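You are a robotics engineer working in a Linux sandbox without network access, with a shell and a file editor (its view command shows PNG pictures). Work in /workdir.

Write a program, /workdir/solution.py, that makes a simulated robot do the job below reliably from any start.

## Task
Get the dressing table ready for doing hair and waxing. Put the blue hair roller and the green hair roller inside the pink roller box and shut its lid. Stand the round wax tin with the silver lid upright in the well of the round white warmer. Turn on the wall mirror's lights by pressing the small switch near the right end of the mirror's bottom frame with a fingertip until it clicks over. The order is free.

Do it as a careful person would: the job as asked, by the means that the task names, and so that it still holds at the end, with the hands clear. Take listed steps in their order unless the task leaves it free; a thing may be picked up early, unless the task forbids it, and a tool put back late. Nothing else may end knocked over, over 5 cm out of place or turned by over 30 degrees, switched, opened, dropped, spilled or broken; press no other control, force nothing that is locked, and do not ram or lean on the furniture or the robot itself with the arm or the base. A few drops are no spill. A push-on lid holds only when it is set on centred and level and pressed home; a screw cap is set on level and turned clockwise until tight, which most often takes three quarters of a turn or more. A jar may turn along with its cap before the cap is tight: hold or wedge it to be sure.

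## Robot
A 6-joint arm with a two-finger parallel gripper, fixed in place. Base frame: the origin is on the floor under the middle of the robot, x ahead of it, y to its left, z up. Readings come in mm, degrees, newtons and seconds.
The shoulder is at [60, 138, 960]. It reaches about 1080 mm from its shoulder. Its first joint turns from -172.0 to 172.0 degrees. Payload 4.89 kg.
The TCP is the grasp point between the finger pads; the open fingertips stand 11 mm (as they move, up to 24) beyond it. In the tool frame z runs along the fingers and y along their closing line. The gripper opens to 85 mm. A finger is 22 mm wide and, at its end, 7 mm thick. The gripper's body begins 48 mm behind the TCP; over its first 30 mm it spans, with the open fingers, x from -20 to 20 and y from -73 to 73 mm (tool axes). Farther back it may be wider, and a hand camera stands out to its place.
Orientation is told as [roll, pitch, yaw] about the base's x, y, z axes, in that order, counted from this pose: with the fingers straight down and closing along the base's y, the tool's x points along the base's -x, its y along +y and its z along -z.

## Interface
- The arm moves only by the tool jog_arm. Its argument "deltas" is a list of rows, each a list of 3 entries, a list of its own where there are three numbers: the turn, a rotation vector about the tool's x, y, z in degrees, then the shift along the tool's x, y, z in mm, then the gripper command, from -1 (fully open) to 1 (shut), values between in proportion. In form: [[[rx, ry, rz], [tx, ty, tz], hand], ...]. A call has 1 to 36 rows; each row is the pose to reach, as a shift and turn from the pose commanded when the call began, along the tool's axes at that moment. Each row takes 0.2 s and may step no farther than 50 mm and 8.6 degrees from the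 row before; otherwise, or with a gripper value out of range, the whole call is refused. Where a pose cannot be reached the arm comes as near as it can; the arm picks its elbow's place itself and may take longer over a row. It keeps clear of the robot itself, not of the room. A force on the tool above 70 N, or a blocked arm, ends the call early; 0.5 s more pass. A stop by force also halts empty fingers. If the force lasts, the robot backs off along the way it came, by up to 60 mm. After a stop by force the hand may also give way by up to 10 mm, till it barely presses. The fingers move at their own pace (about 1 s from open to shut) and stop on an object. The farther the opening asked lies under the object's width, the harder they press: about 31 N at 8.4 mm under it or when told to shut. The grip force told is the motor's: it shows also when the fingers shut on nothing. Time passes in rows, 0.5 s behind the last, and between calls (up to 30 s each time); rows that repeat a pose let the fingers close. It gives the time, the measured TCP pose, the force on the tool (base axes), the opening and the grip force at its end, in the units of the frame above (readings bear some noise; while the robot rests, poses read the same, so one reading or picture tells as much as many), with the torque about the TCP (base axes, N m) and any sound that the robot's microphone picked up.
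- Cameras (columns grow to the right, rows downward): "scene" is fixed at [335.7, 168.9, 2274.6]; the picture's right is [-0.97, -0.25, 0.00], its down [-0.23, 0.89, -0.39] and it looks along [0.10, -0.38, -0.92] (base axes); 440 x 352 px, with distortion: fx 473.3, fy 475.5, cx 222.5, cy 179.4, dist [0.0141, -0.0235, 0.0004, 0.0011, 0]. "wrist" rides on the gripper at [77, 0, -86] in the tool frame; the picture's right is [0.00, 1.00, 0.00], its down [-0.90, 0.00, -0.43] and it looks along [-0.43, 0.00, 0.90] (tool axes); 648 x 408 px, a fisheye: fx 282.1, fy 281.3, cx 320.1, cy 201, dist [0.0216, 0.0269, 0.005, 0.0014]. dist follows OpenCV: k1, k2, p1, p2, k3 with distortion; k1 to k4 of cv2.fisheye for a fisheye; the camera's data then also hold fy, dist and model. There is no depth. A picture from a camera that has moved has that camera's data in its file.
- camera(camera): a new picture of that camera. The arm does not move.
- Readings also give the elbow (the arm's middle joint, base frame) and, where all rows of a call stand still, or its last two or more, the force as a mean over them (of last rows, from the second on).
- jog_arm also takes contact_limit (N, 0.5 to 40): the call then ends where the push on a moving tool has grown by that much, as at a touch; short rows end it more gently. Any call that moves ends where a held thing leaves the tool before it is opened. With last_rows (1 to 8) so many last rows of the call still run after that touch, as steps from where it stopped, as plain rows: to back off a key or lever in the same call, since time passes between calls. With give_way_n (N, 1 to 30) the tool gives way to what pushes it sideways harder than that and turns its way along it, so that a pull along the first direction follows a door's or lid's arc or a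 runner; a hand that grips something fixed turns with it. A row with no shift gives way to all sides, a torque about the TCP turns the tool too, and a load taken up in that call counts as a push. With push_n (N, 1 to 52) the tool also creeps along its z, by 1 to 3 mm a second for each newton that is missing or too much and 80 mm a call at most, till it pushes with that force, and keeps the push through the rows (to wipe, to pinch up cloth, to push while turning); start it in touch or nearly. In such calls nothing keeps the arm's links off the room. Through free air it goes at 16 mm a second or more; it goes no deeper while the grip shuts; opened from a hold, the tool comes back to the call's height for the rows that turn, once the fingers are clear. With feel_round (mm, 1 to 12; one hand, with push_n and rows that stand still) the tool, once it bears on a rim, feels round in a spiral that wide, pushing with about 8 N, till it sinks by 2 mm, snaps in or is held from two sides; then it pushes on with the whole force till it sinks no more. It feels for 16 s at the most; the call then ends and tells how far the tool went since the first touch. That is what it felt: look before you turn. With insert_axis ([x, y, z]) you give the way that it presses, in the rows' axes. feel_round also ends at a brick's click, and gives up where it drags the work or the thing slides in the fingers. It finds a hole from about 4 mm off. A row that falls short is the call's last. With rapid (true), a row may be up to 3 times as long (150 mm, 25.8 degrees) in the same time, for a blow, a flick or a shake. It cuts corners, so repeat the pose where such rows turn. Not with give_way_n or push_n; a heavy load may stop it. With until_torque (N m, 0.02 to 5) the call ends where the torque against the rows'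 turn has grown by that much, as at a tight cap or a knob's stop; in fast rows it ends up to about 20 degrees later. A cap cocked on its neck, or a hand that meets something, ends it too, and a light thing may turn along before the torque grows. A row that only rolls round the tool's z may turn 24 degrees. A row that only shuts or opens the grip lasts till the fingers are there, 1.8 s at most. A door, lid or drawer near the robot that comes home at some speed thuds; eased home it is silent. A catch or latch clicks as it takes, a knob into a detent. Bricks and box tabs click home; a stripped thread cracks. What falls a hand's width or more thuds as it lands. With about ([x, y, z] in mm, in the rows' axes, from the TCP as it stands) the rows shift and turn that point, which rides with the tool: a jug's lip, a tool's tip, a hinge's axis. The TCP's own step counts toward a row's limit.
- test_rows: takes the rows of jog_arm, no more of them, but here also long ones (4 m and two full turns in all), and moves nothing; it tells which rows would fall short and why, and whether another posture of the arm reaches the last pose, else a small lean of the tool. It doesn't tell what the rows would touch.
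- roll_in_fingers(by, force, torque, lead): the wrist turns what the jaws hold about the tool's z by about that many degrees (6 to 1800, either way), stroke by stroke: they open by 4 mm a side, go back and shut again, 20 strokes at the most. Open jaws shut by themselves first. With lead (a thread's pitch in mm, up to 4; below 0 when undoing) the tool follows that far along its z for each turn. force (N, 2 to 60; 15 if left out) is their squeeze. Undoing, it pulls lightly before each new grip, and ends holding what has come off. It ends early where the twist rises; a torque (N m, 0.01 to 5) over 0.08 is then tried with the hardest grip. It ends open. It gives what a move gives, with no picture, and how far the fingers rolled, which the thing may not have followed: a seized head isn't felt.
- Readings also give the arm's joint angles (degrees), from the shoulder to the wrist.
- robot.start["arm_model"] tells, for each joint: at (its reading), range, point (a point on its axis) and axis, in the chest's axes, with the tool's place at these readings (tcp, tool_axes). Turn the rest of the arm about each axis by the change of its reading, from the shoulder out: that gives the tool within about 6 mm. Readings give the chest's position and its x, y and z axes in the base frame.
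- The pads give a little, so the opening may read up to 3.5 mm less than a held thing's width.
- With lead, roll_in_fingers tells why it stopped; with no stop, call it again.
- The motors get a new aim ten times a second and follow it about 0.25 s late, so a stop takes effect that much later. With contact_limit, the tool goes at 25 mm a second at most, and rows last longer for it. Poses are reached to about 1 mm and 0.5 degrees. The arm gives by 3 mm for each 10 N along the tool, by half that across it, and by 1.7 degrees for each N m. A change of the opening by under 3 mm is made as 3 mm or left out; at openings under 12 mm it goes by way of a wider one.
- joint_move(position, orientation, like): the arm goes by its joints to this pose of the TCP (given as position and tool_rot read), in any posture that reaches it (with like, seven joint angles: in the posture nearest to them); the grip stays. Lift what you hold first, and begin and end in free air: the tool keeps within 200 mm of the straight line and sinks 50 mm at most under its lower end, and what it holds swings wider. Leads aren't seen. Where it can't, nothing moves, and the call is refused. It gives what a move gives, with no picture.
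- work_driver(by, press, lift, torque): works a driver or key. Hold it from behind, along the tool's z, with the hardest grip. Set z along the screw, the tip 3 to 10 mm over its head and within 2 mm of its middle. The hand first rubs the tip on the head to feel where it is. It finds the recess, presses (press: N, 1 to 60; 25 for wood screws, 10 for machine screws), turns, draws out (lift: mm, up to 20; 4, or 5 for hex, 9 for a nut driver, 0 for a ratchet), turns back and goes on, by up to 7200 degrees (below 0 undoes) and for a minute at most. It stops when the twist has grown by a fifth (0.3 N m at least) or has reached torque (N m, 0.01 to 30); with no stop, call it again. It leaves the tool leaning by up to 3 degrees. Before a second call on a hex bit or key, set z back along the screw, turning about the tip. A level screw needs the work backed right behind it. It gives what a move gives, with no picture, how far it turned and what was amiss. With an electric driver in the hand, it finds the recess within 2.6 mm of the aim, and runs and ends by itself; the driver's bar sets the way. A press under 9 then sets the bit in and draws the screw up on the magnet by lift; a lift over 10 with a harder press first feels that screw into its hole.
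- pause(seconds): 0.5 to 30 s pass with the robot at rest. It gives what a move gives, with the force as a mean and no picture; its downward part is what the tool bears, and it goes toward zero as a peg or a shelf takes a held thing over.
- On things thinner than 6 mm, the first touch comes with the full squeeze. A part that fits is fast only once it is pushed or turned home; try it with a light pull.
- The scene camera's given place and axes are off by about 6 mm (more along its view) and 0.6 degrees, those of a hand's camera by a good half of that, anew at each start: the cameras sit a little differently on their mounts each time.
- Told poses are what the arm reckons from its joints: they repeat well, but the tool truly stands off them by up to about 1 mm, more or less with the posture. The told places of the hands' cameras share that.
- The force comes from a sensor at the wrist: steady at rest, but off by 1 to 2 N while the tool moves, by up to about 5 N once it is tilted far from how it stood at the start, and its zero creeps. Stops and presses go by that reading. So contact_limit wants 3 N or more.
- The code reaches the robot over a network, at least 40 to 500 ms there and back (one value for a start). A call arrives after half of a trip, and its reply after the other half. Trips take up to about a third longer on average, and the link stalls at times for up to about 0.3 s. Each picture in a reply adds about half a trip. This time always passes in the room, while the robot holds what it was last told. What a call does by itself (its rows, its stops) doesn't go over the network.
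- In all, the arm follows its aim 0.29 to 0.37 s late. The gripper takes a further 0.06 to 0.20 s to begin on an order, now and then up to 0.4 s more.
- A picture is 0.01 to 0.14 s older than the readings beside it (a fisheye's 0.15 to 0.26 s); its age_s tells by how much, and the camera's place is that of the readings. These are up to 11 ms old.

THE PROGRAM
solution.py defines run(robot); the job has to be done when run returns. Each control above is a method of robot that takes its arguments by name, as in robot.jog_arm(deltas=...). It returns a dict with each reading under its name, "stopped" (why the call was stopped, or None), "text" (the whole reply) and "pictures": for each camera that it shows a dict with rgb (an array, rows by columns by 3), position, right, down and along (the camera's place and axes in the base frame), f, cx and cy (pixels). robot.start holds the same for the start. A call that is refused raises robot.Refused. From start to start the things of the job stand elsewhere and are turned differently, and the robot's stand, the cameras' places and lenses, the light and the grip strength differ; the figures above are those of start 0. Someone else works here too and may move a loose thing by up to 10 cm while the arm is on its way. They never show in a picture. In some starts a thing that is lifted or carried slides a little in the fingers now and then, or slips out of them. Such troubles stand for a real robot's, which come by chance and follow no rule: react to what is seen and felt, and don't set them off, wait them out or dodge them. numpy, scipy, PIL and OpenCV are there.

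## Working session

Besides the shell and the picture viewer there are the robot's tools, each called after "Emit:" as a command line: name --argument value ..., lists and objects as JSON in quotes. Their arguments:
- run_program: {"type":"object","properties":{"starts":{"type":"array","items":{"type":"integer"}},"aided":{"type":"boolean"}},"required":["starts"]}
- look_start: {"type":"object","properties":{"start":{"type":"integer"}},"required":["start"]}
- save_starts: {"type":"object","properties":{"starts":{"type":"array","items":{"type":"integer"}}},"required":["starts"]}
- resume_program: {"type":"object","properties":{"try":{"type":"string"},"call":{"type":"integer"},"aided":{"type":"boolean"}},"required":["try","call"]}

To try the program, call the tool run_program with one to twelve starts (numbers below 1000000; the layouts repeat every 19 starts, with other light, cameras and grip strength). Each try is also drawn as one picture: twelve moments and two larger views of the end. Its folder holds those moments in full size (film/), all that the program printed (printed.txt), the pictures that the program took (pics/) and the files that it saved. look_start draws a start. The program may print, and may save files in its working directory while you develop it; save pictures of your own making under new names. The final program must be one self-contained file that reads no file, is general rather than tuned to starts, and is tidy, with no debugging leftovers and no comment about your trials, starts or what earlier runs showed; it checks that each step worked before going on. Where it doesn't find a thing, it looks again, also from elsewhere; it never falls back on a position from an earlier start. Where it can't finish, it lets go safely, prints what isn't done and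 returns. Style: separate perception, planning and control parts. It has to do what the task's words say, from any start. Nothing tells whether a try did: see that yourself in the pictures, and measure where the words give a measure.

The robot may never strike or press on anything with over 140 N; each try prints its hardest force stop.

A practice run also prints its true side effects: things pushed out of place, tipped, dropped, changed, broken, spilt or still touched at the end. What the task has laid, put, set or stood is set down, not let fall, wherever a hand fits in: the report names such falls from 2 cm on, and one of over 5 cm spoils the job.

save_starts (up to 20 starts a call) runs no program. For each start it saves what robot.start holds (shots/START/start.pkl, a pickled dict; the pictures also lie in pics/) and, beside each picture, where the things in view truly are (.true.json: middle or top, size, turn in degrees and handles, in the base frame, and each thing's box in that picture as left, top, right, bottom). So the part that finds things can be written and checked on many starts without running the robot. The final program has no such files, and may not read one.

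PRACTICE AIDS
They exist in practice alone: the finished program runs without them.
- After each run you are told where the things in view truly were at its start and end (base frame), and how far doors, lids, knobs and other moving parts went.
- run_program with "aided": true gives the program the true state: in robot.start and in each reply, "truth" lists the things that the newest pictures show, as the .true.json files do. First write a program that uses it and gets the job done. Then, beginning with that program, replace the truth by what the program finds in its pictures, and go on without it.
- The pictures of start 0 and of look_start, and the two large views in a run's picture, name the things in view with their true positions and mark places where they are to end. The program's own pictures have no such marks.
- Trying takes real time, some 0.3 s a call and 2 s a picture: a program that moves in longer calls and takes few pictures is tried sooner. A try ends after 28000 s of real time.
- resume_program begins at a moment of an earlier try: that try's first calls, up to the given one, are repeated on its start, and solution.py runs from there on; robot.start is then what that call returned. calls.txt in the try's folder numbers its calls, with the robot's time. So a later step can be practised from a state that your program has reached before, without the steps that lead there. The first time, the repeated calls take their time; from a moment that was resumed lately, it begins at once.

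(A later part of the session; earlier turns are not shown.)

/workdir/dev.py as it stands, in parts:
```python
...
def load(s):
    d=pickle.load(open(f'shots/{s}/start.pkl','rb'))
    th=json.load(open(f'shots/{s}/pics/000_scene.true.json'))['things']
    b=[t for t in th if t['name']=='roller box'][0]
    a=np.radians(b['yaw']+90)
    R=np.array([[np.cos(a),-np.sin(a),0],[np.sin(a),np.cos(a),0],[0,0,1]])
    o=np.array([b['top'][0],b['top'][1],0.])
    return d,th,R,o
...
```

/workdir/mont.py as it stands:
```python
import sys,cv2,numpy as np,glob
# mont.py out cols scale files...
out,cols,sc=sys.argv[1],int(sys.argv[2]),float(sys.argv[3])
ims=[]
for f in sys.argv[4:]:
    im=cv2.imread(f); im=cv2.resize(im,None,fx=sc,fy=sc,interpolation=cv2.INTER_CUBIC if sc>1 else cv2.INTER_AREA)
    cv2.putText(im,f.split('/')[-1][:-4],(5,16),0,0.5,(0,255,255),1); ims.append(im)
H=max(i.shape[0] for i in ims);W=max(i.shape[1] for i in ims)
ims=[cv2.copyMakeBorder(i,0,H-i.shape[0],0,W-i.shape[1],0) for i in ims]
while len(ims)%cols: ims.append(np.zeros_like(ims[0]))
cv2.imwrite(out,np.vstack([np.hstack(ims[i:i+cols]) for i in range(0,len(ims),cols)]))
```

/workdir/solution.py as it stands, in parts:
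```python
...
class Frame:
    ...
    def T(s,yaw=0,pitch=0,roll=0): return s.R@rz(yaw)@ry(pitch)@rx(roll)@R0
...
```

Emit:
run_program --starts '[0,3,5,7]' --aided true

```text
start 0: the program ran to its end; ended at 38 s after 27 calls; force stops 0; side effects: none; picture: runs/006_start0/film.png
truly, at the start (base frame, mm): hair roller middle [627.0, -21.0, 811.0], turned -131.0 degrees; roller box top [761.0, -139.0, 827.0], turned -135.0 degrees; hair roller middle [730.0, 28.0, 811.0], turned -155.0 degrees; roller box lid middle [838.0, -216.0, 903.0], turned to 100.0 degrees (shut 0.0, open 100.0); honey wax tin middle [523.0, -85.0, 816.0], turned -135.0 degrees; wax warmer well top [622.0, -297.0, 815.0], turned -135.0 degrees
truly, at the end (base frame, mm): hair roller middle [627.0, -21.0, 811.0], turned -131.0 degrees; roller box top [761.0, -139.0, 827.0], turned -135.0 degrees; hair roller middle [730.0, 28.0, 811.0], turned -155.0 degrees; roller box lid middle [838.0, -216.0, 903.0], turned to 100.0 degrees (shut 0.0, open 100.0); honey wax tin middle [523.0, -85.0, 816.0], turned -135.0 degrees; wax warmer well top [622.0, -297.0, 815.0], turned -135.0 degrees; mirror light switch middle [442.0, -706.0, 1110.0], turned to -0.0 degrees (shut 0.0, open 40.0); hair dryer plug middle [374.0, -799.0, 942.0], turned -135.0 degrees; nail lamp plug middle [374.0, -799.0, 897.0], turned -135.0 degrees; nail lamp key middle [241.0, -658.0, 872.0], slid to -0.0 (shut 0.0, open 3.0); nail lamp middle [305.0, -644.0, 825.0], turned -135.0 degrees; nail lamp cord middle [351.0, -737.0, 839.0]; curling iron plug middle [643.0, -530.0, 942.0], turned -135.0 degrees; hair dryer cord middle [152.0, -685.0, 807.0]; hair dryer middle [216.0, -449.0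, 820.0], turned -135.0 degrees; curling iron cord middle [569.0, -492.0, 854.0]
truly, parts that move: roller box lid turns from 0 (shut) to 100 (open) degrees: 100 at the start, 100 to 100 on the way, 100 at the end; wax warmer dial turns from 0 (shut) to 180 (open) degrees: 0 at the start, 0 to 0 on the way, 0 at the end; curling clamp turns from 0 (shut) to 18 (open) degrees: -0 at the start, -0 to -0 on the way, -0 at the end; roller box switch turns from 0 (shut) to 40 (open) degrees: 0 at the start, 0 to 0 on the way, 0 at the end; curling iron key slides from 0 (shut) to 3 (open) mm: -0 at the start, -0 to -0 on the way, -0 at the end; wide dresser drawer slides from 0 (shut) to 336 (open) mm: 0 at the start, 0 to 0 on the way, 0 at the end; mirror light switch turns from 0 (shut) to 40 (open) degrees: -0 at the start, -0 to -0 on the way, -0 at the end; nail lamp key slides from 0 (shut) to 3 (open) mm: -0 at the start, -0 to -0 on the way, -0 at the end

start 3: the program ran to its end; ended at 45 s after 27 calls; force stops 0; side effects: none; picture: runs/006_start3/film.png
truly, at the start (base frame, mm): hair roller middle [447.0, 528.0, 811.0], turned 177.0 degrees; roller box top [587.0, 540.0, 827.0], turned -90.0 degrees; hair roller middle [483.0, 383.0, 811.0], turned -58.0 degrees; roller box lid middle [695.0, 540.0, 903.0], turned to 100.0 degrees (shut 0.0, open 100.0); honey wax tin middle [380.0, 410.0, 816.0], turned -90.0 degrees; wax warmer well top [600.0, 330.0, 815.0], turned -90.0 degrees; mirror light switch middle [762.0, -87.0, 1110.0], turned to -0.0 degrees (shut 0.0, open 40.0)
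truly, at the end (base frame, mm): hair roller middle [447.0, 528.0, 811.0], turned 177.0 degrees; roller box top [587.0, 540.0, 827.0], turned -90.0 degrees; hair roller middle [483.0, 383.0, 811.0], turned -58.0 degrees; roller box lid middle [695.0, 540.0, 903.0], turned to 100.0 degrees (shut 0.0, open 100.0); honey wax tin middle [380.0, 410.0, 816.0], turned -90.0 degrees; wax warmer well top [600.0, 330.0, 815.0], turned -90.0 degrees; mirror light switch middle [762.0, -87.0, 1110.0], turned to -0.0 degrees (shut 0.0, open 40.0); hair dryer plug middle [779.0, -200.0, 942.0], turned -90.0 degrees; nail lamp plug middle [779.0, -200.0, 897.0], turned -90.0 degrees; nail lamp middle [622.0, -140.0, 825.0], turned -90.0 degrees; nail lamp cord middle [719.0, -173.0, 839.0]; curling iron plug middle [779.0, 180.0, 942.0], turned -90.0 degrees; hair dryer cord middle [542.0, -277.0, 807.0]; hair dryer middle [420.0, -65.0, 820.0], turned -90.0 degrees; curling iron cord middle [700.0, 154.0, 854.0]; wax warmer plug middle [779.0, 180.0, 897.0], turned -90.0 degrees
truly, parts that move: roller box lid turns from 0 (shut) to 100 (open) degrees: 100 at the start, 100 to 100 on the way, 100 at the end; mirror light switch turns from 0 (shut) to 40 (open) degrees: -0 at the start, -0 to -0 on the way, -0 at the end; roller box switch turns from 0 (shut) to 40 (open) degrees: 0 at the start, 0 to 0 on the way, 0 at the end; wax warmer dial turns from 0 (shut) to 180 (open) degrees: 0 at the start, 0 to 0 on the way, 0 at the end; curling clamp turns from 0 (shut) to 18 (open) degrees: -0 at the start, -0 to -0 on the way, -0 at the end; curling iron key slides from 0 (shut) to 3 (open) mm: -0 at the start, -0 to -0 on the way, -0 at the end; wide dresser drawer slides from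 0 (shut) to 336 (open) mm: 0 at the start, 0 to 0 on the way, 0 at the end; nail lamp key slides from 0 (shut) to 3 (open) mm: -0 at the start, -0 to -0 on the way, -0 at the end

start 5: the program ran to its end; ended at 38 s after 27 calls; force stops 0; side effects: none; picture: runs/006_start5/film.png
truly, at the start (base frame, mm): hair roller middle [367.0, 522.0, 811.0], turned -167.0 degrees; roller box top [587.0, 440.0, 827.0], turned -90.0 degrees; hair roller middle [329.0, 387.0, 811.0], turned -179.0 degrees; roller box lid middle [695.0, 440.0, 903.0], turned to 100.0 degrees (shut 0.0, open 100.0); honey wax tin middle [380.0, 310.0, 816.0], turned -90.0 degrees; wax warmer well top [600.0, 230.0, 815.0], turned -90.0 degrees; mirror light switch middle [762.0, -187.0, 1110.0], turned to -0.0 degrees (shut 0.0, open 40.0)
truly, at the end (base frame, mm): hair roller middle [367.0, 522.0, 811.0], turned -167.0 degrees; roller box top [587.0, 440.0, 827.0], turned -90.0 degrees; hair roller middle [329.0, 387.0, 811.0], turned -179.0 degrees; roller box lid middle [695.0, 440.0, 903.0], turned to 100.0 degrees (shut 0.0, open 100.0); honey wax tin middle [380.0, 310.0, 816.0], turned -90.0 degrees; wax warmer well top [600.0, 230.0, 815.0], turned -90.0 degrees; mirror light switch middle [762.0, -187.0, 1110.0], turned to -0.0 degrees (shut 0.0, open 40.0); hair dryer plug middle [779.0, -300.0, 942.0], turned -90.0 degrees; nail lamp plug middle [779.0, -300.0, 897.0], turned -90.0 degrees; nail lamp middle [621.0, -240.0, 825.0], turned -90.0 degrees; nail lamp cord middle [719.0, -273.0, 839.0]; curling iron plug middle [779.0, 80.0, 942.0], turned -90.0 degrees; hair dryer cord middle [542.0, -377.0, 807.0]; curling iron cord middle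 [700.0, 54.0, 854.0]; hair dryer middle [420.0, -165.0, 820.0], turned -90.0 degrees; wax warmer plug middle [779.0, 80.0, 897.0], turned -90.0 degrees
truly, parts that move: roller box lid turns from 0 (shut) to 100 (open) degrees: 100 at the start, 100 to 100 on the way, 100 at the end; mirror light switch turns from 0 (shut) to 40 (open) degrees: -0 at the start, -0 to -0 on the way, -0 at the end; roller box switch turns from 0 (shut) to 40 (open) degrees: 0 at the start, 0 to 0 on the way, 0 at the end; wax warmer dial turns from 0 (shut) to 180 (open) degrees: 0 at the start, 0 to 0 on the way, 0 at the end; curling clamp turns from 0 (shut) to 18 (open) degrees: -0 at the start, -0 to -0 on the way, -0 at the end; curling iron key slides from 0 (shut) to 3 (open) mm: -0 at the start, -0 to -0 on the way, -0 at the end; wide dresser drawer slides from 0 (shut) to 336 (open) mm: 0 at the start, 0 to 0 on the way, 0 at the end; nail lamp key slides from 0 (shut) to 3 (open) mm: -0 at the start, -0 to -0 on the way, -0 at the end

start 7: the program ran to its end; ended at 39 s after 27 calls; force stops 0; side effects: none; picture: runs/006_start7/film.png
truly, at the start (base frame, mm): hair roller middle [721.0, 91.0, 811.0], turned 55.0 degrees; roller box top [832.0, -68.0, 827.0], turned -135.0 degrees; hair roller middle [738.0, 34.0, 811.0], turned -18.0 degrees; roller box lid middle [909.0, -145.0, 903.0], turned to 100.0 degrees (shut 0.0, open 100.0); honey wax tin middle [594.0, -14.0, 816.0], turned -135.0 degrees; wax warmer well top [693.0, -226.0, 815.0], turned -135.0 degrees; mirror light switch middle [513.0, -635.0, 1110.0], turned to -0.0 degrees (shut 0.0, open 40.0)
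truly, at the end (base frame, mm): hair roller middle [721.0, 91.0, 811.0], turned 55.0 degrees; roller box top [832.0, -68.0, 827.0], turned -135.0 degrees; hair roller middle [738.0, 34.0, 811.0], turned -18.0 degrees; roller box lid middle [909.0, -145.0, 903.0], turned to 100.0 degrees (shut 0.0, open 100.0); honey wax tin middle [594.0, -14.0, 816.0], turned -135.0 degrees; wax warmer well top [693.0, -226.0, 815.0], turned -135.0 degrees; mirror light switch middle [513.0, -635.0, 1110.0], turned to -0.0 degrees (shut 0.0, open 40.0); hair dryer plug middle [445.0, -728.0, 942.0], turned -135.0 degrees; nail lamp plug middle [445.0, -728.0, 897.0], turned -135.0 degrees; nail lamp middle [376.0, -574.0, 825.0], turned -135.0 degrees; nail lamp cord middle [422.0, -666.0, 839.0]; curling iron plug middle [714.0, -459.0, 942.0], turned -135.0 degrees; hair dryer cord middle [223.0, -614.0, 807.0]; hair dryer middle [286.0, -378.0, 820.0], turned -135.0 degrees; curling iron cord middle [640.0, -421.0, 854.0]; wax warmer plug middle [714.0, -459.0, 897.0], turned -135.0 degrees
truly, parts that move: roller box lid turns from 0 (shut) to 100 (open) degrees: 100 at the start, 100 to 100 on the way, 100 at the end; mirror light switch turns from 0 (shut) to 40 (open) degrees: -0 at the start, -0 to -0 on the way, -0 at the end; wax warmer dial turns from 0 (shut) to 180 (open) degrees: 0 at the start, 0 to 0 on the way, 0 at the end; curling clamp turns from 0 (shut) to 18 (open) degrees: -0 at the start, -0 to -0 on the way, -0 at the end; roller box switch turns from 0 (shut) to 40 (open) degrees: 0 at the start, 0 to 0 on the way, 0 at the end; curling iron key slides from 0 (shut) to 3 (open) mm: -0 at the start, -0 to -0 on the way, -0 at the end; wide dresser drawer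 slides from 0 (shut) to 336 (open) mm: 0 at the start, 0 to 0 on the way, 0 at the end; nail lamp key slides from 0 (shut) to 3 (open) mm: -0 at the start, -0 to -0 on the way, -0 at the end
```

```bash
cd /workdir
ls runs/006_start0; python3 - <<'E'
import pickle,cv2,numpy as np
ims=[]
for s in (0,7):
    L=pickle.load(open(f'/workdir/runs/006_start{s}/log.pkl','rb'))['log']
    for n,last,p,t in L:
        if (s==0 and n in('overA','overB','box','tin1','roll1','mirF')) or (s==7 and n in ('warm1','mirF','mirA')):
            im=p['rgb'][:,:,::-1].copy(); cv2.putText(im,f'{s} {n}',(5,16),0,.5,(0,255,255)); ims.append(im)
cv2.imwrite('/workdir/v/a.png',np.vstack([np.hstack(ims[i:i+3]) for i in range(0,9,3)]))
E
```

```text
calls.txt
film
film.png
log.pkl
pics
printed.txt
solution.py
```

View /workdir/v/a.png

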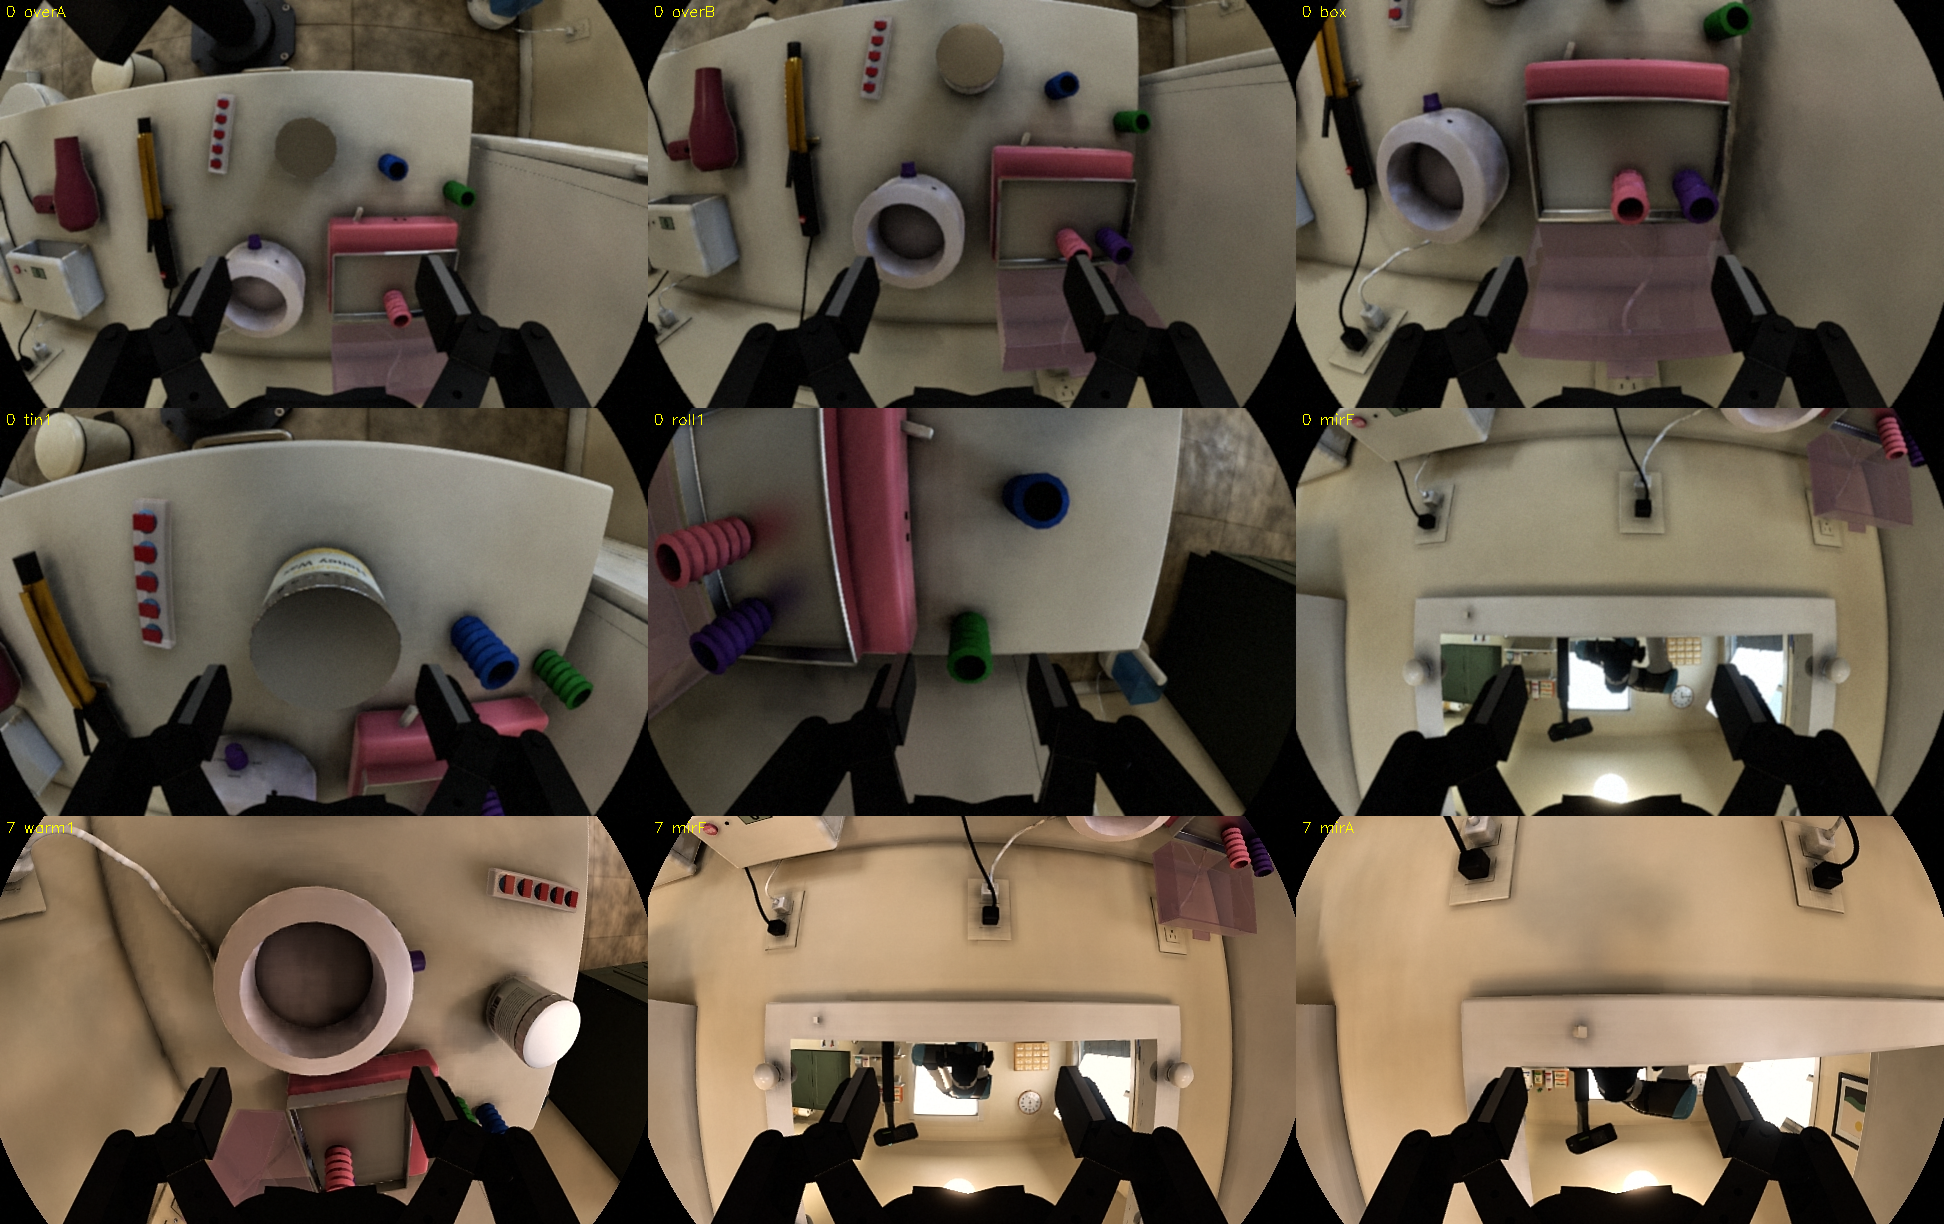

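```bash
cd /workdir; mkdir -p src; cat > src/00_head.py <<'E'
"""Ready the dressing table: rollers into their box, lid shut, wax tin into the warmer, mirror lights on.

Parts: geometry, perception (pictures -> places), planning (places -> hand poses),
control (hand poses -> robot calls) and the job itself. Lengths are in mm and angles in degrees.
"""
from dataclasses import dataclass, replace

import cv2
import numpy as np
from scipy import ndimage
from scipy.optimize import least_squares, minimize
from scipy.spatial.transform import Rotation

E
cat > src/10_geom.py <<'E'
# ======================================================================================
# Geometry: the sizes of the things and of the hand
# ======================================================================================

TABLE_Z = 780.0

ROLLER_RADIUS, ROLLER_LENGTH = 16.0, 62.0
TIN_RADIUS, TIN_HEIGHT, CAP_HEIGHT = 38.0, 75.0, 14.0
WELL_RADIUS, WARMER_RADIUS = 45.0, 66.0
WARMER_TOP, WELL_FLOOR = TABLE_Z + 85.0, TABLE_Z + 35.0

UP = np.array([0.0, 0.0, 1.0])
FINGERS_DOWN = np.diag([-1.0, 1.0, -1.0])
FULL_OPENING = 85.0


def turn(axis, degrees):
    return Rotation.from_euler(axis, degrees, degrees=True).as_matrix()


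def unit(vector):
    return vector / (np.linalg.norm(vector, axis=-1, keepdims=True) + 1e-12)


@dataclass
class Pose:
    """A frame in the base frame: its origin and its axes as columns."""
    origin: np.ndarray
    axes: np.ndarray

    def to_base(self, points):
        return self.origin + np.asarray(points, float) @ self.axes.T

    def to_local(self, points):
        return (np.asarray(points, float) - self.origin) @ self.axes

    def shifted(self, shift):
        return Pose(self.origin + shift, self.axes)

    @property
    def yaw(self):
        return np.degrees(np.arctan2(self.axes[1, 0], self.axes[0, 0]))


def level_frame(x, y, yaw):
    """A frame on the floor, so that its heights are those of the base frame."""
    return Pose(np.array([x, y, 0.0]), turn("z", yaw))


def circle(centre, radius, axis=UP, count=48):
    """Points on a circle and its tangents there."""
    first = unit(np.cross(axis, [0.0, 1.0, 0.0] if abs(axis[1]) < 0.9 else [1.0, 0.0, 0.0]))
    second = np.cross(axis, first)
    angle = np.linspace(0, 2 * np.pi, count, endpoint=False)[:, None]
    outward = np.cos(angle) * first + np.sin(angle) * second
    return centre + radius * outward, np.cross(axis, outward)


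def segment(start, end, count):
    """Points on a straight line and its tangents there."""
    start, end = np.asarray(start, float), np.asarray(end, float)
    return np.linspace(start, end, count), np.tile(unit(end - start), (count, 1))


def joined(*curves):
    return tuple(np.vstack(part) for part in zip(*curves))


def tip_reach(opening):
    """How far the fingertips stand beyond the TCP; each finger swings on a 57.5 mm link."""
    return np.sqrt(57.5 ** 2 - (opening / 2 - 5.5) ** 2) - 33.0


def hand_blocks(opening):
    """The gripper as blocks in the tool frame: (low corner, high corner)."""
    half, tip = opening / 2, tip_reach(opening)
    knuckle = max(half + 31, 60)
    side = [((-11, half, tip - 20), (11, half + 9, tip)),
            ((-11, half, tip - 38), (11, half + 15, tip - 20)),
            ((-20, half, tip - 58), (20, half + 31, tip - 38)),
            ((-20, 0, -95), (20, knuckle, tip - 58))]
    mirrored = [((lo[0], -hi[1], lo[2]), (hi[0], -lo[1], hi[2])) for lo, hi in side]
    return np.array(side + mirrored + [((-38, -40, -142), (38, 40, -66))], float)


E
cat > src/20_view.py <<'E'
# ======================================================================================
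# Perception: pictures
# ======================================================================================

class View:
    """One picture with its camera model. Hand pictures also know what the gripper hides."""

    def __init__(self, picture, tool=None, opening=FULL_OPENING):
        self.focal = np.array([picture["f"], picture["fy"]], float)
        self.centre = np.array([picture["cx"], picture["cy"]], float)
        self.dist = np.array(picture["dist"], float)
        self.fisheye = picture["model"] == "fisheye"
        axes = np.array([picture["right"], picture["down"], picture["along"]], float).T
        self.told = Pose(np.array(picture["position"], float), Rotation.from_matrix(axes).as_matrix())
        self.camera, self.tool, self.opening = self.told, tool, opening
        raw = np.asarray(picture["rgb"], np.float32)[..., :3]
        self.size = np.array(raw.shape[1::-1])
        self.in_frame = self._frame_mask()
        self.clear = self.in_frame & ~self._hand_mask(raw)
        self.rgb = self._balanced(cv2.GaussianBlur(raw, (0, 0), 0.7))
        self.grey = self.rgb.mean(axis=2)
        self.log = np.log(self.rgb + 0.12)

    def mounted(self, mount):
        """Correct the told camera pose by a shift and a rotation vector in the camera's own axes."""
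        self.camera = Pose(self.told.to_base(mount[:3]),
                           self.told.axes @ Rotation.from_rotvec(mount[3:], degrees=True).as_matrix())
        return self

    def project(self, points):
        q = self.camera.to_local(points)
        k = self.dist
        if self.fisheye:
            across = np.hypot(q[..., 0], q[..., 1]) + 1e-9
            angle = np.minimum(np.arctan2(across, q[..., 2]), 1.6)
            a2 = angle ** 2
            bent = angle * (1 + a2 * (k[0] + a2 * (k[1] + a2 * (k[2] + a2 * k[3]))))
            flat = q[..., :2] * (bent / across)[..., None]
        else:
            depth = np.maximum(q[..., 2], 1.0)
            x, y = np.clip(q[..., 0] / depth, -1.5, 1.5), np.clip(q[..., 1] / depth, -1.5, 1.5)
            r2 = x * x + y * y
            gain = 1 + r2 * (k[0] + r2 * (k[1] + r2 * k[4]))
            flat = np.stack([x * gain + 2 * k[2] * x * y + k[3] * (r2 + 2 * x * x),
                             y * gain + 2 * k[3] * x * y + k[2] * (r2 + 2 * y * y)], axis=-1)
        return flat * self.focal + self.centre

    def rays(self, pixels):
        flat = ((np.asarray(pixels, float) - self.centre) / self.focal).reshape(-1, 1, 2)
        undistort = cv2.fisheye.undistortPoints if self.fisheye else cv2.undistortPoints
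        flat = undistort(flat, np.eye(3), self.dist).reshape(-1, 2)
        return unit(np.c_[flat, np.ones(len(flat))] @ self.camera.axes.T)

    def on_level(self, pixels, height):
        """Where the rays through these pixels meet a level plane."""
        rays, eye = self.rays(pixels), self.camera.origin
        return eye + rays * ((height - eye[2]) / np.minimum(rays[:, 2], -1e-3))[:, None]

    def normals(self, points, tangents):
        """Picture directions across a curve, to the right of its run as the camera sees it."""
        run = unit(self.project(points + 0.1 * tangents) - self.project(points - 0.1 * tangents))
        return np.stack([-run[..., 1], run[..., 0]], axis=-1)

    @staticmethod
    def sample(image, pixels):
        """Bilinear values of an image at any array of pixels; zero outside."""
        flat = np.asarray(pixels, np.float32).reshape(-1, 2)
        padded = np.pad(flat, ((0, -len(flat) % 512), (0, 0))).reshape(-1, 512, 2)
        values = cv2.remap(image.astype(np.float32, copy=False), padded, None, cv2.INTER_LINEAR)
        return values.reshape(-1, *image.shape[2:])[:len(flat)].reshape(pixels.shape[:-1] + image.shape[2:])

    def sees(self, pixels):
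        return self.sample(self.clear, pixels) > 0.99

    def _frame_mask(self):
        x, y = np.meshgrid(np.arange(self.size[0]), np.arange(self.size[1]))
        spread = np.hypot((x - self.centre[0]) / self.focal[0], (y - self.centre[1]) / self.focal[1])
        return spread < 1.15 if self.fisheye else np.ones(x.shape, bool)

    def _hand_mask(self, raw):
        """Pixels of the gripper: near its modelled outline, and dark or bordering on dark."""
        near = np.zeros(raw.shape[:2], np.uint8)
        if self.tool is None:
            return near > 0
        for low, high in hand_blocks(self.opening):
            grid = np.stack(np.meshgrid(*np.linspace(low, high, 4).T), axis=-1).reshape(-1, 3)
            hull = cv2.convexHull(self.project(self.tool.to_base(grid)).astype(np.int32))
            cv2.fillConvexPoly(near, hull, 1)
        brightest = cv2.GaussianBlur(raw, (0, 0), 1.0).max(axis=2)
        dark = (brightest < 38).astype(np.uint8) & cv2.dilate(near, np.ones((29, 29), np.uint8))
        dark = cv2.morphologyEx(dark, cv2.MORPH_OPEN, np.ones((3, 3), np.uint8))
        count, labels = cv2.connectedComponents(dark)
        body = np.isin(labels, np.setdiff1d(labels[-3], [0])).astype(np.uint8)
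        body = cv2.morphologyEx(body, cv2.MORPH_CLOSE, np.ones((17, 17), np.uint8))
        return cv2.dilate(body, np.ones((9, 9), np.uint8)) > 0

    def _balanced(self, raw):
        """Colours relative to the pale surfaces that fill most of every picture."""
        pixels = raw[self.clear][::7]
        bright = pixels[pixels.sum(axis=1) > np.percentile(pixels.sum(axis=1), 50)]
        return raw / np.median(bright, axis=0).astype(np.float32)


E
cat > build.sh <<'E'
cat src/*.py > solution.py
E
cat src/*.py > sol_dev.py
cat > data.py <<'E'
import pickle,glob,numpy as np,cv2,json,importlib
import sol_dev as S
from scipy.spatial.transform import Rotation as Rot
def tool(x): return S.Pose(np.array(x['position'],float),Rot.from_euler('xyz',x['tool_rot'],degrees=True).as_matrix()@S.FINGERS_DOWN)
def sets():
    for f in sorted(glob.glob('/workdir/runs/006_*/log.pkl')):
        d=pickle.load(open(f,'rb')); F=S.level_frame(d['o'][0],d['o'][1],d['a'])
        V={n:S.View(p,tool(l),l['grip_width']) for n,l,p,t in d['log']}
        yield f.split('/')[-2],F,V,d
def starts(ids=None):
    ids=ids or sorted(int(x.split('/')[-1]) for x in glob.glob('/workdir/shots/*'))
    for s in ids:
        d=pickle.load(open(f'/workdir/shots/{s}/start.pkl','rb'))
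        th=json.load(open(f'/workdir/shots/{s}/pics/000_scene.true.json'))['things']
        b=[t for t in th if t['name']=='roller box'][0]
        yield s,S.level_frame(b['top'][0],b['top'][1],b['yaw']+90),S.View(d['pictures']['scene']),S.View(d['pictures']['wrist'],tool(d),d['grip_width']),th
def show(v,g=150): return np.ascontiguousarray(np.clip(v.rgb[:,:,::-1]*g,0,255).astype(np.uint8))
def grid(ims,cols,name='a',sc=1):
    ims=list(ims)
    while len(ims)%cols: ims.append(np.zeros_like(ims[0]))
    im=np.vstack([np.hstack(ims[i:i+cols]) for i in range(0,len(ims),cols)])
    if sc!=1: im=cv2.resize(im,None,fx=sc,fy=sc,interpolation=cv2.INTER_AREA if sc<1 else cv2.INTER_CUBIC)
    cv2.imwrite(f'/workdir/v/{name}.png',im)
def ortho(v,F,z,ur,vr,res=1.,img=None):
    u,w=np.meshgrid(np.arange(ur[1],ur[0],-res),np.arange(vr[1],vr[0],-res),indexing='ij')
    px=v.project(F.to_base(np.stack([u,w,np.full(u.shape,z)],-1)))
    return v.sample(show(v) if img is None else img,px).astype(np.uint8)
E
python3 - <<'E'
from data import *
ims=[]
for n,F,V,d in sets():
    for k in ('overB','roll0'):
        v=V[k]; im=show(v); m=~v.clear
        cs,_=cv2.findContours(m.astype(np.uint8),cv2.RETR_LIST,cv2.CHAIN_APPROX_NONE); cv2.drawContours(im,cs,-1,(0,255,255)); ims.append(im)
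grid(ims[:6],3,sc=0.8)
def hs(c):
    h=cv2.cvtColor(np.float32(c).reshape(1,1,3),cv2.COLOR_RGB2HSV)[0,0]; return h
import collections
st=collections.defaultdict(list)
for s,F,sc,w,th in starts():
    for nm,p in dict(pink=(-75,0,826),lid=(125,-40,915),dryer=(-140,-590,858),ring=(13,-154,865),tin=(-207,-130,855),table=(-280,-300,780)).items():
        for c,v in (('s',sc),('w',w)):
            px=v.project(F.to_base(p)[None])
            if v.sees(px)[0]: st[nm+c].append(hs(v.sample(v.rgb,px)[0]))
for k,a in st.items():
    a=np.array(a); a[:,0]=(a[:,0]-90)%360+90; print(k,len(a),np.percentile(a,[5,25,50,75,95],axis=0).T.round(2).tolist())
E
```

```text
pinks 19 [[341.54, 342.37, 343.27, 343.7, 344.73], [0.5, 0.54, 0.55, 0.56, 0.58], [0.57, 0.77, 0.86, 0.88, 0.98]]
pinkw 17 [[334.58, 341.75, 342.55, 343.86, 345.11], [0.48, 0.55, 0.56, 0.57, 0.59], [0.57, 0.69, 0.77, 0.79, 0.88]]
lids 19 [[303.36, 309.84, 313.37, 317.62, 323.3], [0.18, 0.21, 0.22, 0.23, 0.24], [0.51, 0.53, 0.54, 0.57, 0.62]]
lidw 13 [[305.67, 313.59, 318.82, 321.49, 323.37], [0.18, 0.2, 0.21, 0.23, 0.24], [0.53, 0.54, 0.6, 0.62, 0.65]]
dryers 19 [[331.26, 350.15, 354.3, 371.48, 391.02], [0.1, 0.26, 0.43, 0.61, 0.72], [0.14, 0.21, 0.31, 0.5, 0.7]]
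dryerw 19 [[345.19, 352.36, 354.55, 358.45, 370.04], [0.22, 0.68, 0.75, 0.77, 0.82], [0.12, 0.18, 0.22, 0.27, 0.44]]
rings 19 [[236.75, 242.81, 249.43, 284.83, 333.51], [0.08, 0.09, 0.1, 0.12, 0.14], [0.45, 0.73, 1.18, 1.21, 1.36]]
ringw 17 [[239.19, 243.45, 247.38, 253.01, 276.02], [0.09, 0.11, 0.12, 0.14, 0.16], [0.93, 1.2, 1.28, 1.32, 1.44]]
tins 19 [[390.56, 394.73, 398.6, 402.3, 405.03], [0.11, 0.13, 0.14, 0.15, 0.18], [0.56, 0.58, 0.6, 0.63, 0.67]]
tinw 19 [[257.93, 390.23, 393.25, 397.98, 406.52], [0.02, 0.04, 0.05, 0.07, 0.08], [0.57, 0.61, 0.62, 0.63, 0.64]]
tables 19 [[200.09, 208.53, 218.59, 222.23, 392.71], [0.02, 0.04, 0.07, 0.09, 0.51], [0.29, 0.99, 1.09, 1.18, 1.26]]
tablew 19 [[215.48, 221.08, 222.36, 225.78, 227.65], [0.04, 0.07, 0.09, 0.1, 0.1], [1.03, 1.06, 1.13, 1.23, 1.28]]
```

View /workdir/v/a.png

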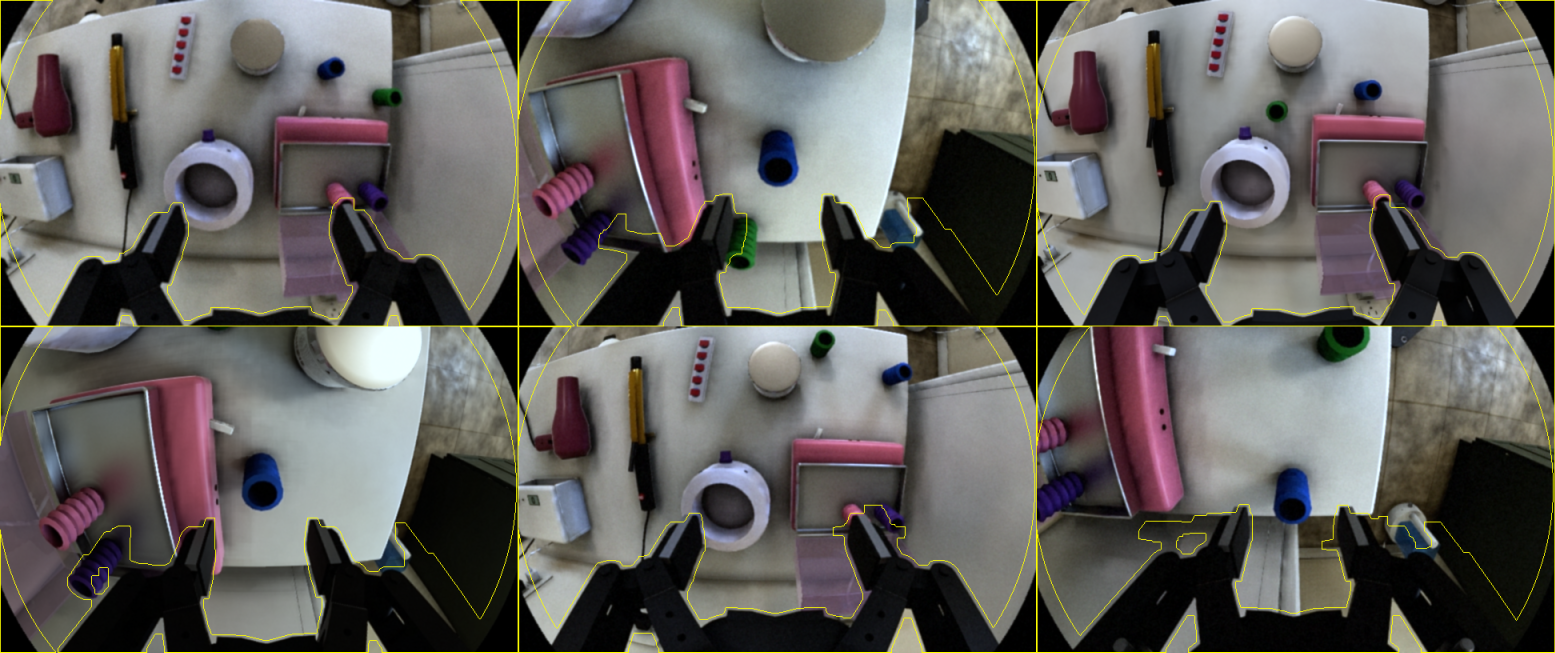

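```bash
cd /workdir; python3 - <<'E'
import re
s=open('src/20_view.py').read()
s=s.replace('''        brightest = cv2.GaussianBlur(raw, (0, 0), 1.0).max(axis=2)
        dark = (brightest < 38).astype(np.uint8) & cv2.dilate(near, np.ones((29, 29), np.uint8))
''','''        smooth = cv2.GaussianBlur(raw, (0, 0), 1.0)
        black = (smooth.max(axis=2) < 38) & (np.ptp(smooth, axis=2) < 12)
        dark = black.astype(np.uint8) & cv2.dilate(near, np.ones((29, 29), np.uint8))
''')
s=s.replace("        count, labels = cv2.connectedComponents(dark)","        labels = cv2.connectedComponents(dark)[1]")
s=s.replace("        self.log = np.log(self.rgb + 0.12)\n","")
s=s.replace('''    def _frame_mask(self):''','''    def colour(self, name):
        """How well each pixel matches a named colour, from 0 to 1."""
        hue, hue_width, saturation, value = COLOURS[name]
        h, s, v = np.moveaxis(cv2.cvtColor(self.rgb, cv2.COLOR_RGB2HSV), 2, 0)
        hue_off = np.abs((h - hue + 180) % 360 - 180)
        return (np.clip((hue_width - hue_off) / 6 + 0.5, 0, 1) * within(s, *saturation) * within(v, *value)
                * self.clear).astype(np.float32)

    def _frame_mask(self):''')
s=s.replace('''class View:''','''# Balanced colours: hue, hue half width, range of saturation, range of value.
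COLOURS = {"pink": (342, 14, (0.38, 0.74), (0.38, 3.0)),
           "mauve": (312, 32, (0.13, 0.40), (0.30, 1.2)),
           "blue": (220, 20, (0.50, 2.0), (0.07, 3.0)),
           "green": (125, 32, (0.42, 2.0), (0.05, 3.0)),
           "purple": (264, 18, (0.45, 2.0), (0.07, 3.0))}


def within(value, low, high):
    """1 inside a range and 0 outside, with soft ends."""
    return np.clip((value / low - 1) * 4 + 0.5, 0, 1) * np.clip((1 - value / high) * 6 + 0.5, 0, 1)


class View:''')
s+='''def edge_targets(view, points, tangents, reach):
    """Search across a projected curve for its edge: pixels, normals and weights (0 where none is seen)."""
    pixels, normals = view.project(points), view.normals(points, tangents)
    steps = np.arange(-reach - 1, reach + 1.01, 0.5)
    across = pixels[:, None] + steps[:, None] * normals[:, None]
    profile = view.sample(view.rgb, across)
    slope = np.linalg.norm(profile[:, 2:] - profile[:, :-2], axis=2) / np.sqrt(3)
    steps = steps[1:-1]
    peak = (slope[:, 1:-1] >= slope[:, :-2]) & (slope[:, 1:-1] >= slope[:, 2:])
    merit = peak * np.sqrt(slope[:, 1:-1]) * np.exp(-0.5 * (steps[1:-1] / (0.7 * reach)) ** 2)
    best, row = merit.argmax(axis=1) + 1, np.arange(len(points))
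    before, top, after = (slope[row, best + i] for i in (-1, 0, 1))
    offset = steps[best] + 0.25 * (after - before) / np.maximum(2 * top - before - after, 1e-6)
    weight = np.clip((top - 0.008) / 0.04, 0, 1) * (merit.max(axis=1) > 0) * view.sees(across).all(axis=1)
    return pixels + np.clip(offset, -reach, reach)[:, None] * normals, normals, weight


def fit_edges(model, guess, spread, reaches=(6, 4, 2.5, 2.5)):
    """Fit a model's outline to edges. model(numbers) gives (view, points, tangents) for each view.

    Gives the numbers and, for each view, the share of the outline in sight that lies on an edge.
    """
    guess, spread = np.array(guess, float), np.array(spread, float)
    numbers = guess

    def misses(trial):
        return [((view.project(points) - pixels) * normals).sum(axis=1)
                for (view, points, _), (pixels, normals, _) in zip(model(trial), targets)]

    def residuals(trial):
        edge = np.concatenate([miss * weight for miss, (_, _, weight) in zip(misses(trial), targets)])
        return np.r_[np.sign(edge) * np.sqrt(np.log1p((edge / scale) ** 2)), (trial - guess) / spread]

    for reach in reaches:
        scale = 0.25 * reach
        targets = [edge_targets(*part, reach) for part in model(numbers)]
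        numbers = least_squares(residuals, numbers, x_scale=spread, max_nfev=12).x
    support = [((np.abs(miss) < 1.2) & (weight > 0.15)).sum() / max(view.sees(pixels).sum(), 0.3 * len(miss))
               for miss, (pixels, _, weight), (view, _, _) in zip(misses(numbers), targets, model(numbers))]
    return numbers, np.array(support)


'''
open('src/20_view.py','w').write(s)
E
cat src/*.py > sol_dev.py; cat > t1.py <<'E'
from data import *
import time
np.set_printoptions(precision=2,suppress=True,linewidth=150)
M={}
for n,F,V,d in sets():
    vs=[V[k] for k in ('warm0','warm1','warm2','overB','box')]
    c=F.to_base([13,-210,865])
    def model(p):
        out=[]
        for v in vs:
            v.mounted(p[3:9]); out.append((v,*S.joined(S.circle(p[:3],p[9]),S.circle(p[:3],p[10]))))
        return out
    for zs in (0.05,10):
        t=time.time()
        p,sup=S.fit_edges(model,[*c,0,0,0,0,0,0,46.5,65],[5,5,zs,3,3,3,.3,.3,.3,2,2],(10,6,4,2.5,2.5))
        print(n,F.to_local(p[:3]),p[3:9],p[9:],sup,round(time.time()-t,1))
        if zs<1: M[n]=p[3:9]
pickle.dump(M,open('mounts.pkl','wb'))
ims=[]
for n,F,V,d in list(sets())[1:2]:
    for v in V.values(): v.mounted(M[n])
    for k,z in (('box',826),('box',846),('overB',826),('overA',780)):
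        im=ortho(V[k],F,z,(-130,90),(-140,140),0.5)
        for a in range(-120,141,20): cv2.line(im,(int((140-a)*2),0),(int((140-a)*2),8),(0,255,255)); cv2.putText(im,str(a),(int((140-a)*2)-10,20),0,.3,(0,255,255))
        for a in range(-120,90,20): cv2.line(im,(0,int((90-a)*2)),(8,int((90-a)*2)),(0,255,255)); cv2.putText(im,str(a),(10,int((90-a)*2)+3),0,.3,(0,255,255))
        ims.append(im)
grid(ims,2,sc=1.3)
E
python3 t1.py
```

```text
006_start0 [  13.83 -210.53  865.  ] [-1.7  -1.01 -1.2   0.15  0.06  0.36] [47.51 69.58] [0.78 0.79 0.79 0.66 0.54] 1.0
006_start0 [  13.84 -210.54  866.61] [-0.94  0.07 -2.36  0.26 -0.14  0.27] [47.34 69.47] [0.74 0.81 0.77 0.66 0.59] 0.8
006_start3 [  12.54 -209.23  865.  ] [-2.95 -2.93  1.22 -0.37  0.07  0.15] [49.79 68.25] [0.71 0.73 0.72 0.8  0.71] 0.8
006_start3 [  12.53 -209.21  866.72] [-2.89 -1.91 -0.27 -0.27  0.05  0.13] [49.77 68.32] [0.71 0.74 0.72 0.82 0.69] 0.8
006_start5 [  13.96 -209.78  865.  ] [ 0.28  4.69 -2.81  0.01 -0.08  0.09] [49.69 68.24] [0.7  0.7  0.72 0.87 0.67] 1.3
006_start5 [  13.97 -209.79  859.28] [-0.13  1.33  1.73 -0.27  0.03  0.16] [49.85 68.37] [0.7  0.74 0.71 0.87 0.67] 1.0
006_start7 [  14.8  -211.08  865.  ] [-1.63  1.2  -7.97  0.28  0.73  1.03] [49.4  69.48] [0.7  0.69 0.66 0.82 0.7 ] 0.9
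006_start7 [  14.78 -211.14  860.17] [-2.05 -1.74 -4.26  0.04  0.83  1.09] [49.43 69.73] [0.71 0.7  0.66 0.84 0.71] 0.9
```

View /workdir/v/a.png

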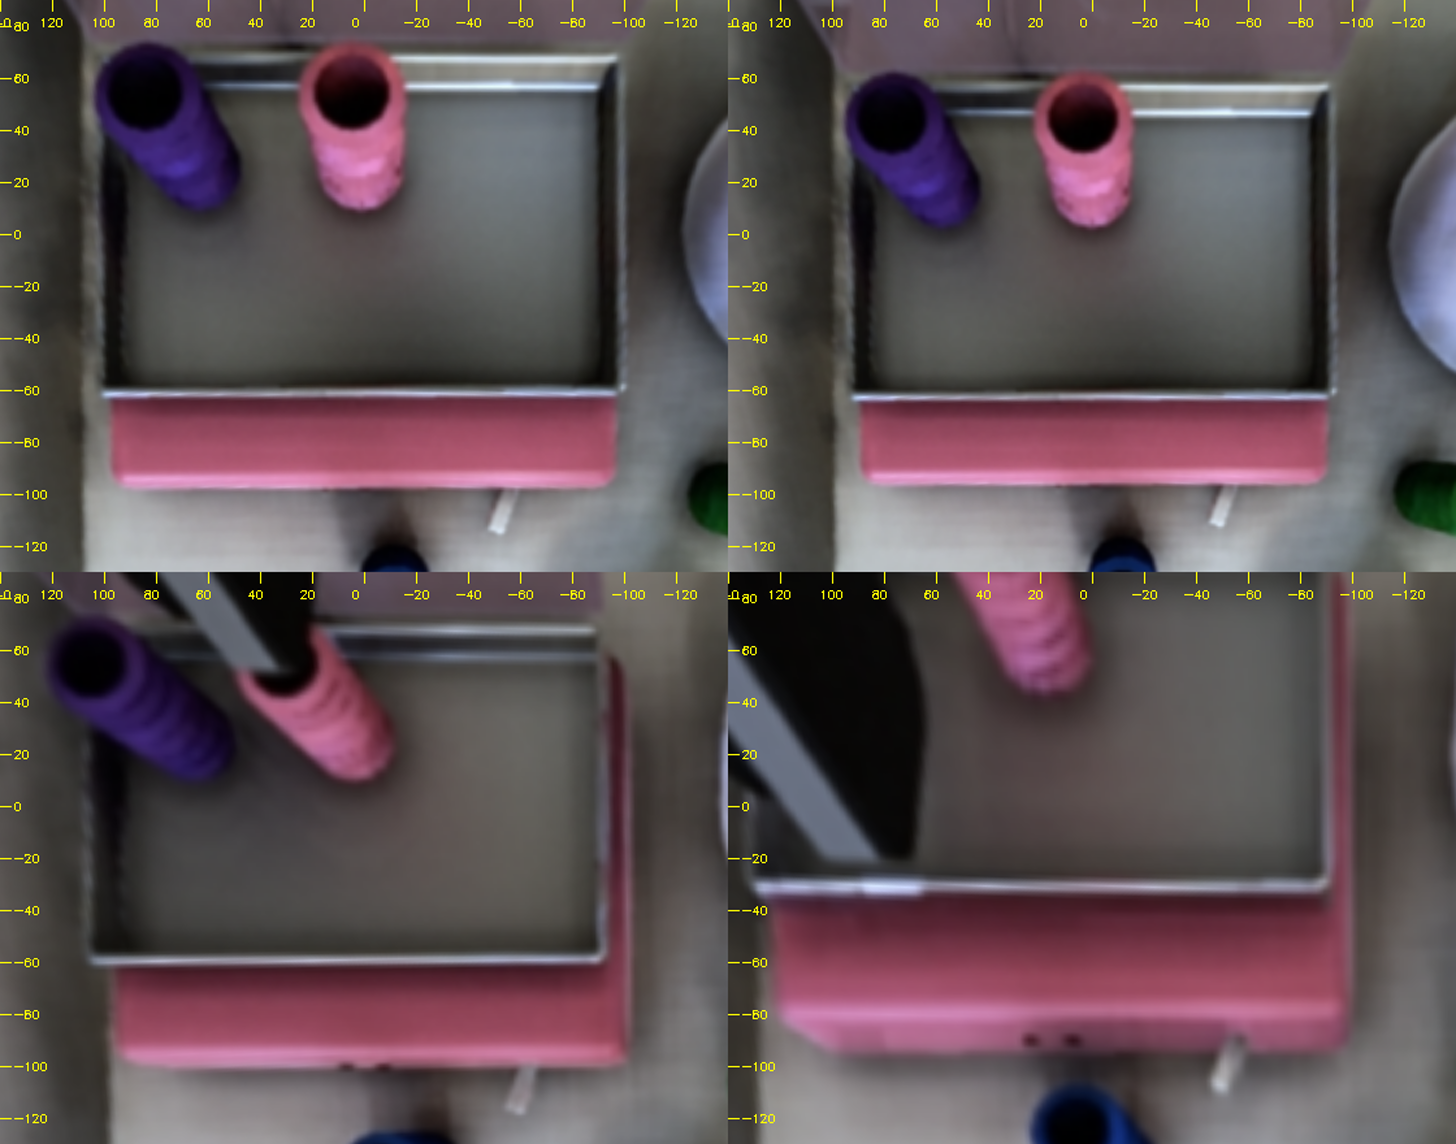

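```bash
cd /workdir; cat > t2.py <<'E'
from data import *
ims=[]
for n,F,V,d in list(sets())[::3]:
    for k in ('warm0','warm1','warm2','overB'):
        im=ortho(V[k],F,865,(13-85,13+85),(-210-85,-210+85),0.4)
        for r in (45,66):
            for a in range(0,360,15): cv2.circle(im,(int(212.5+r*2.5*np.cos(np.radians(a))),int(212.5+r*2.5*np.sin(np.radians(a)))),1,(0,255,255),-1)
        ims.append(im)
grid(ims,4)
E
python3 t2.py
```

```text
(no output)
```

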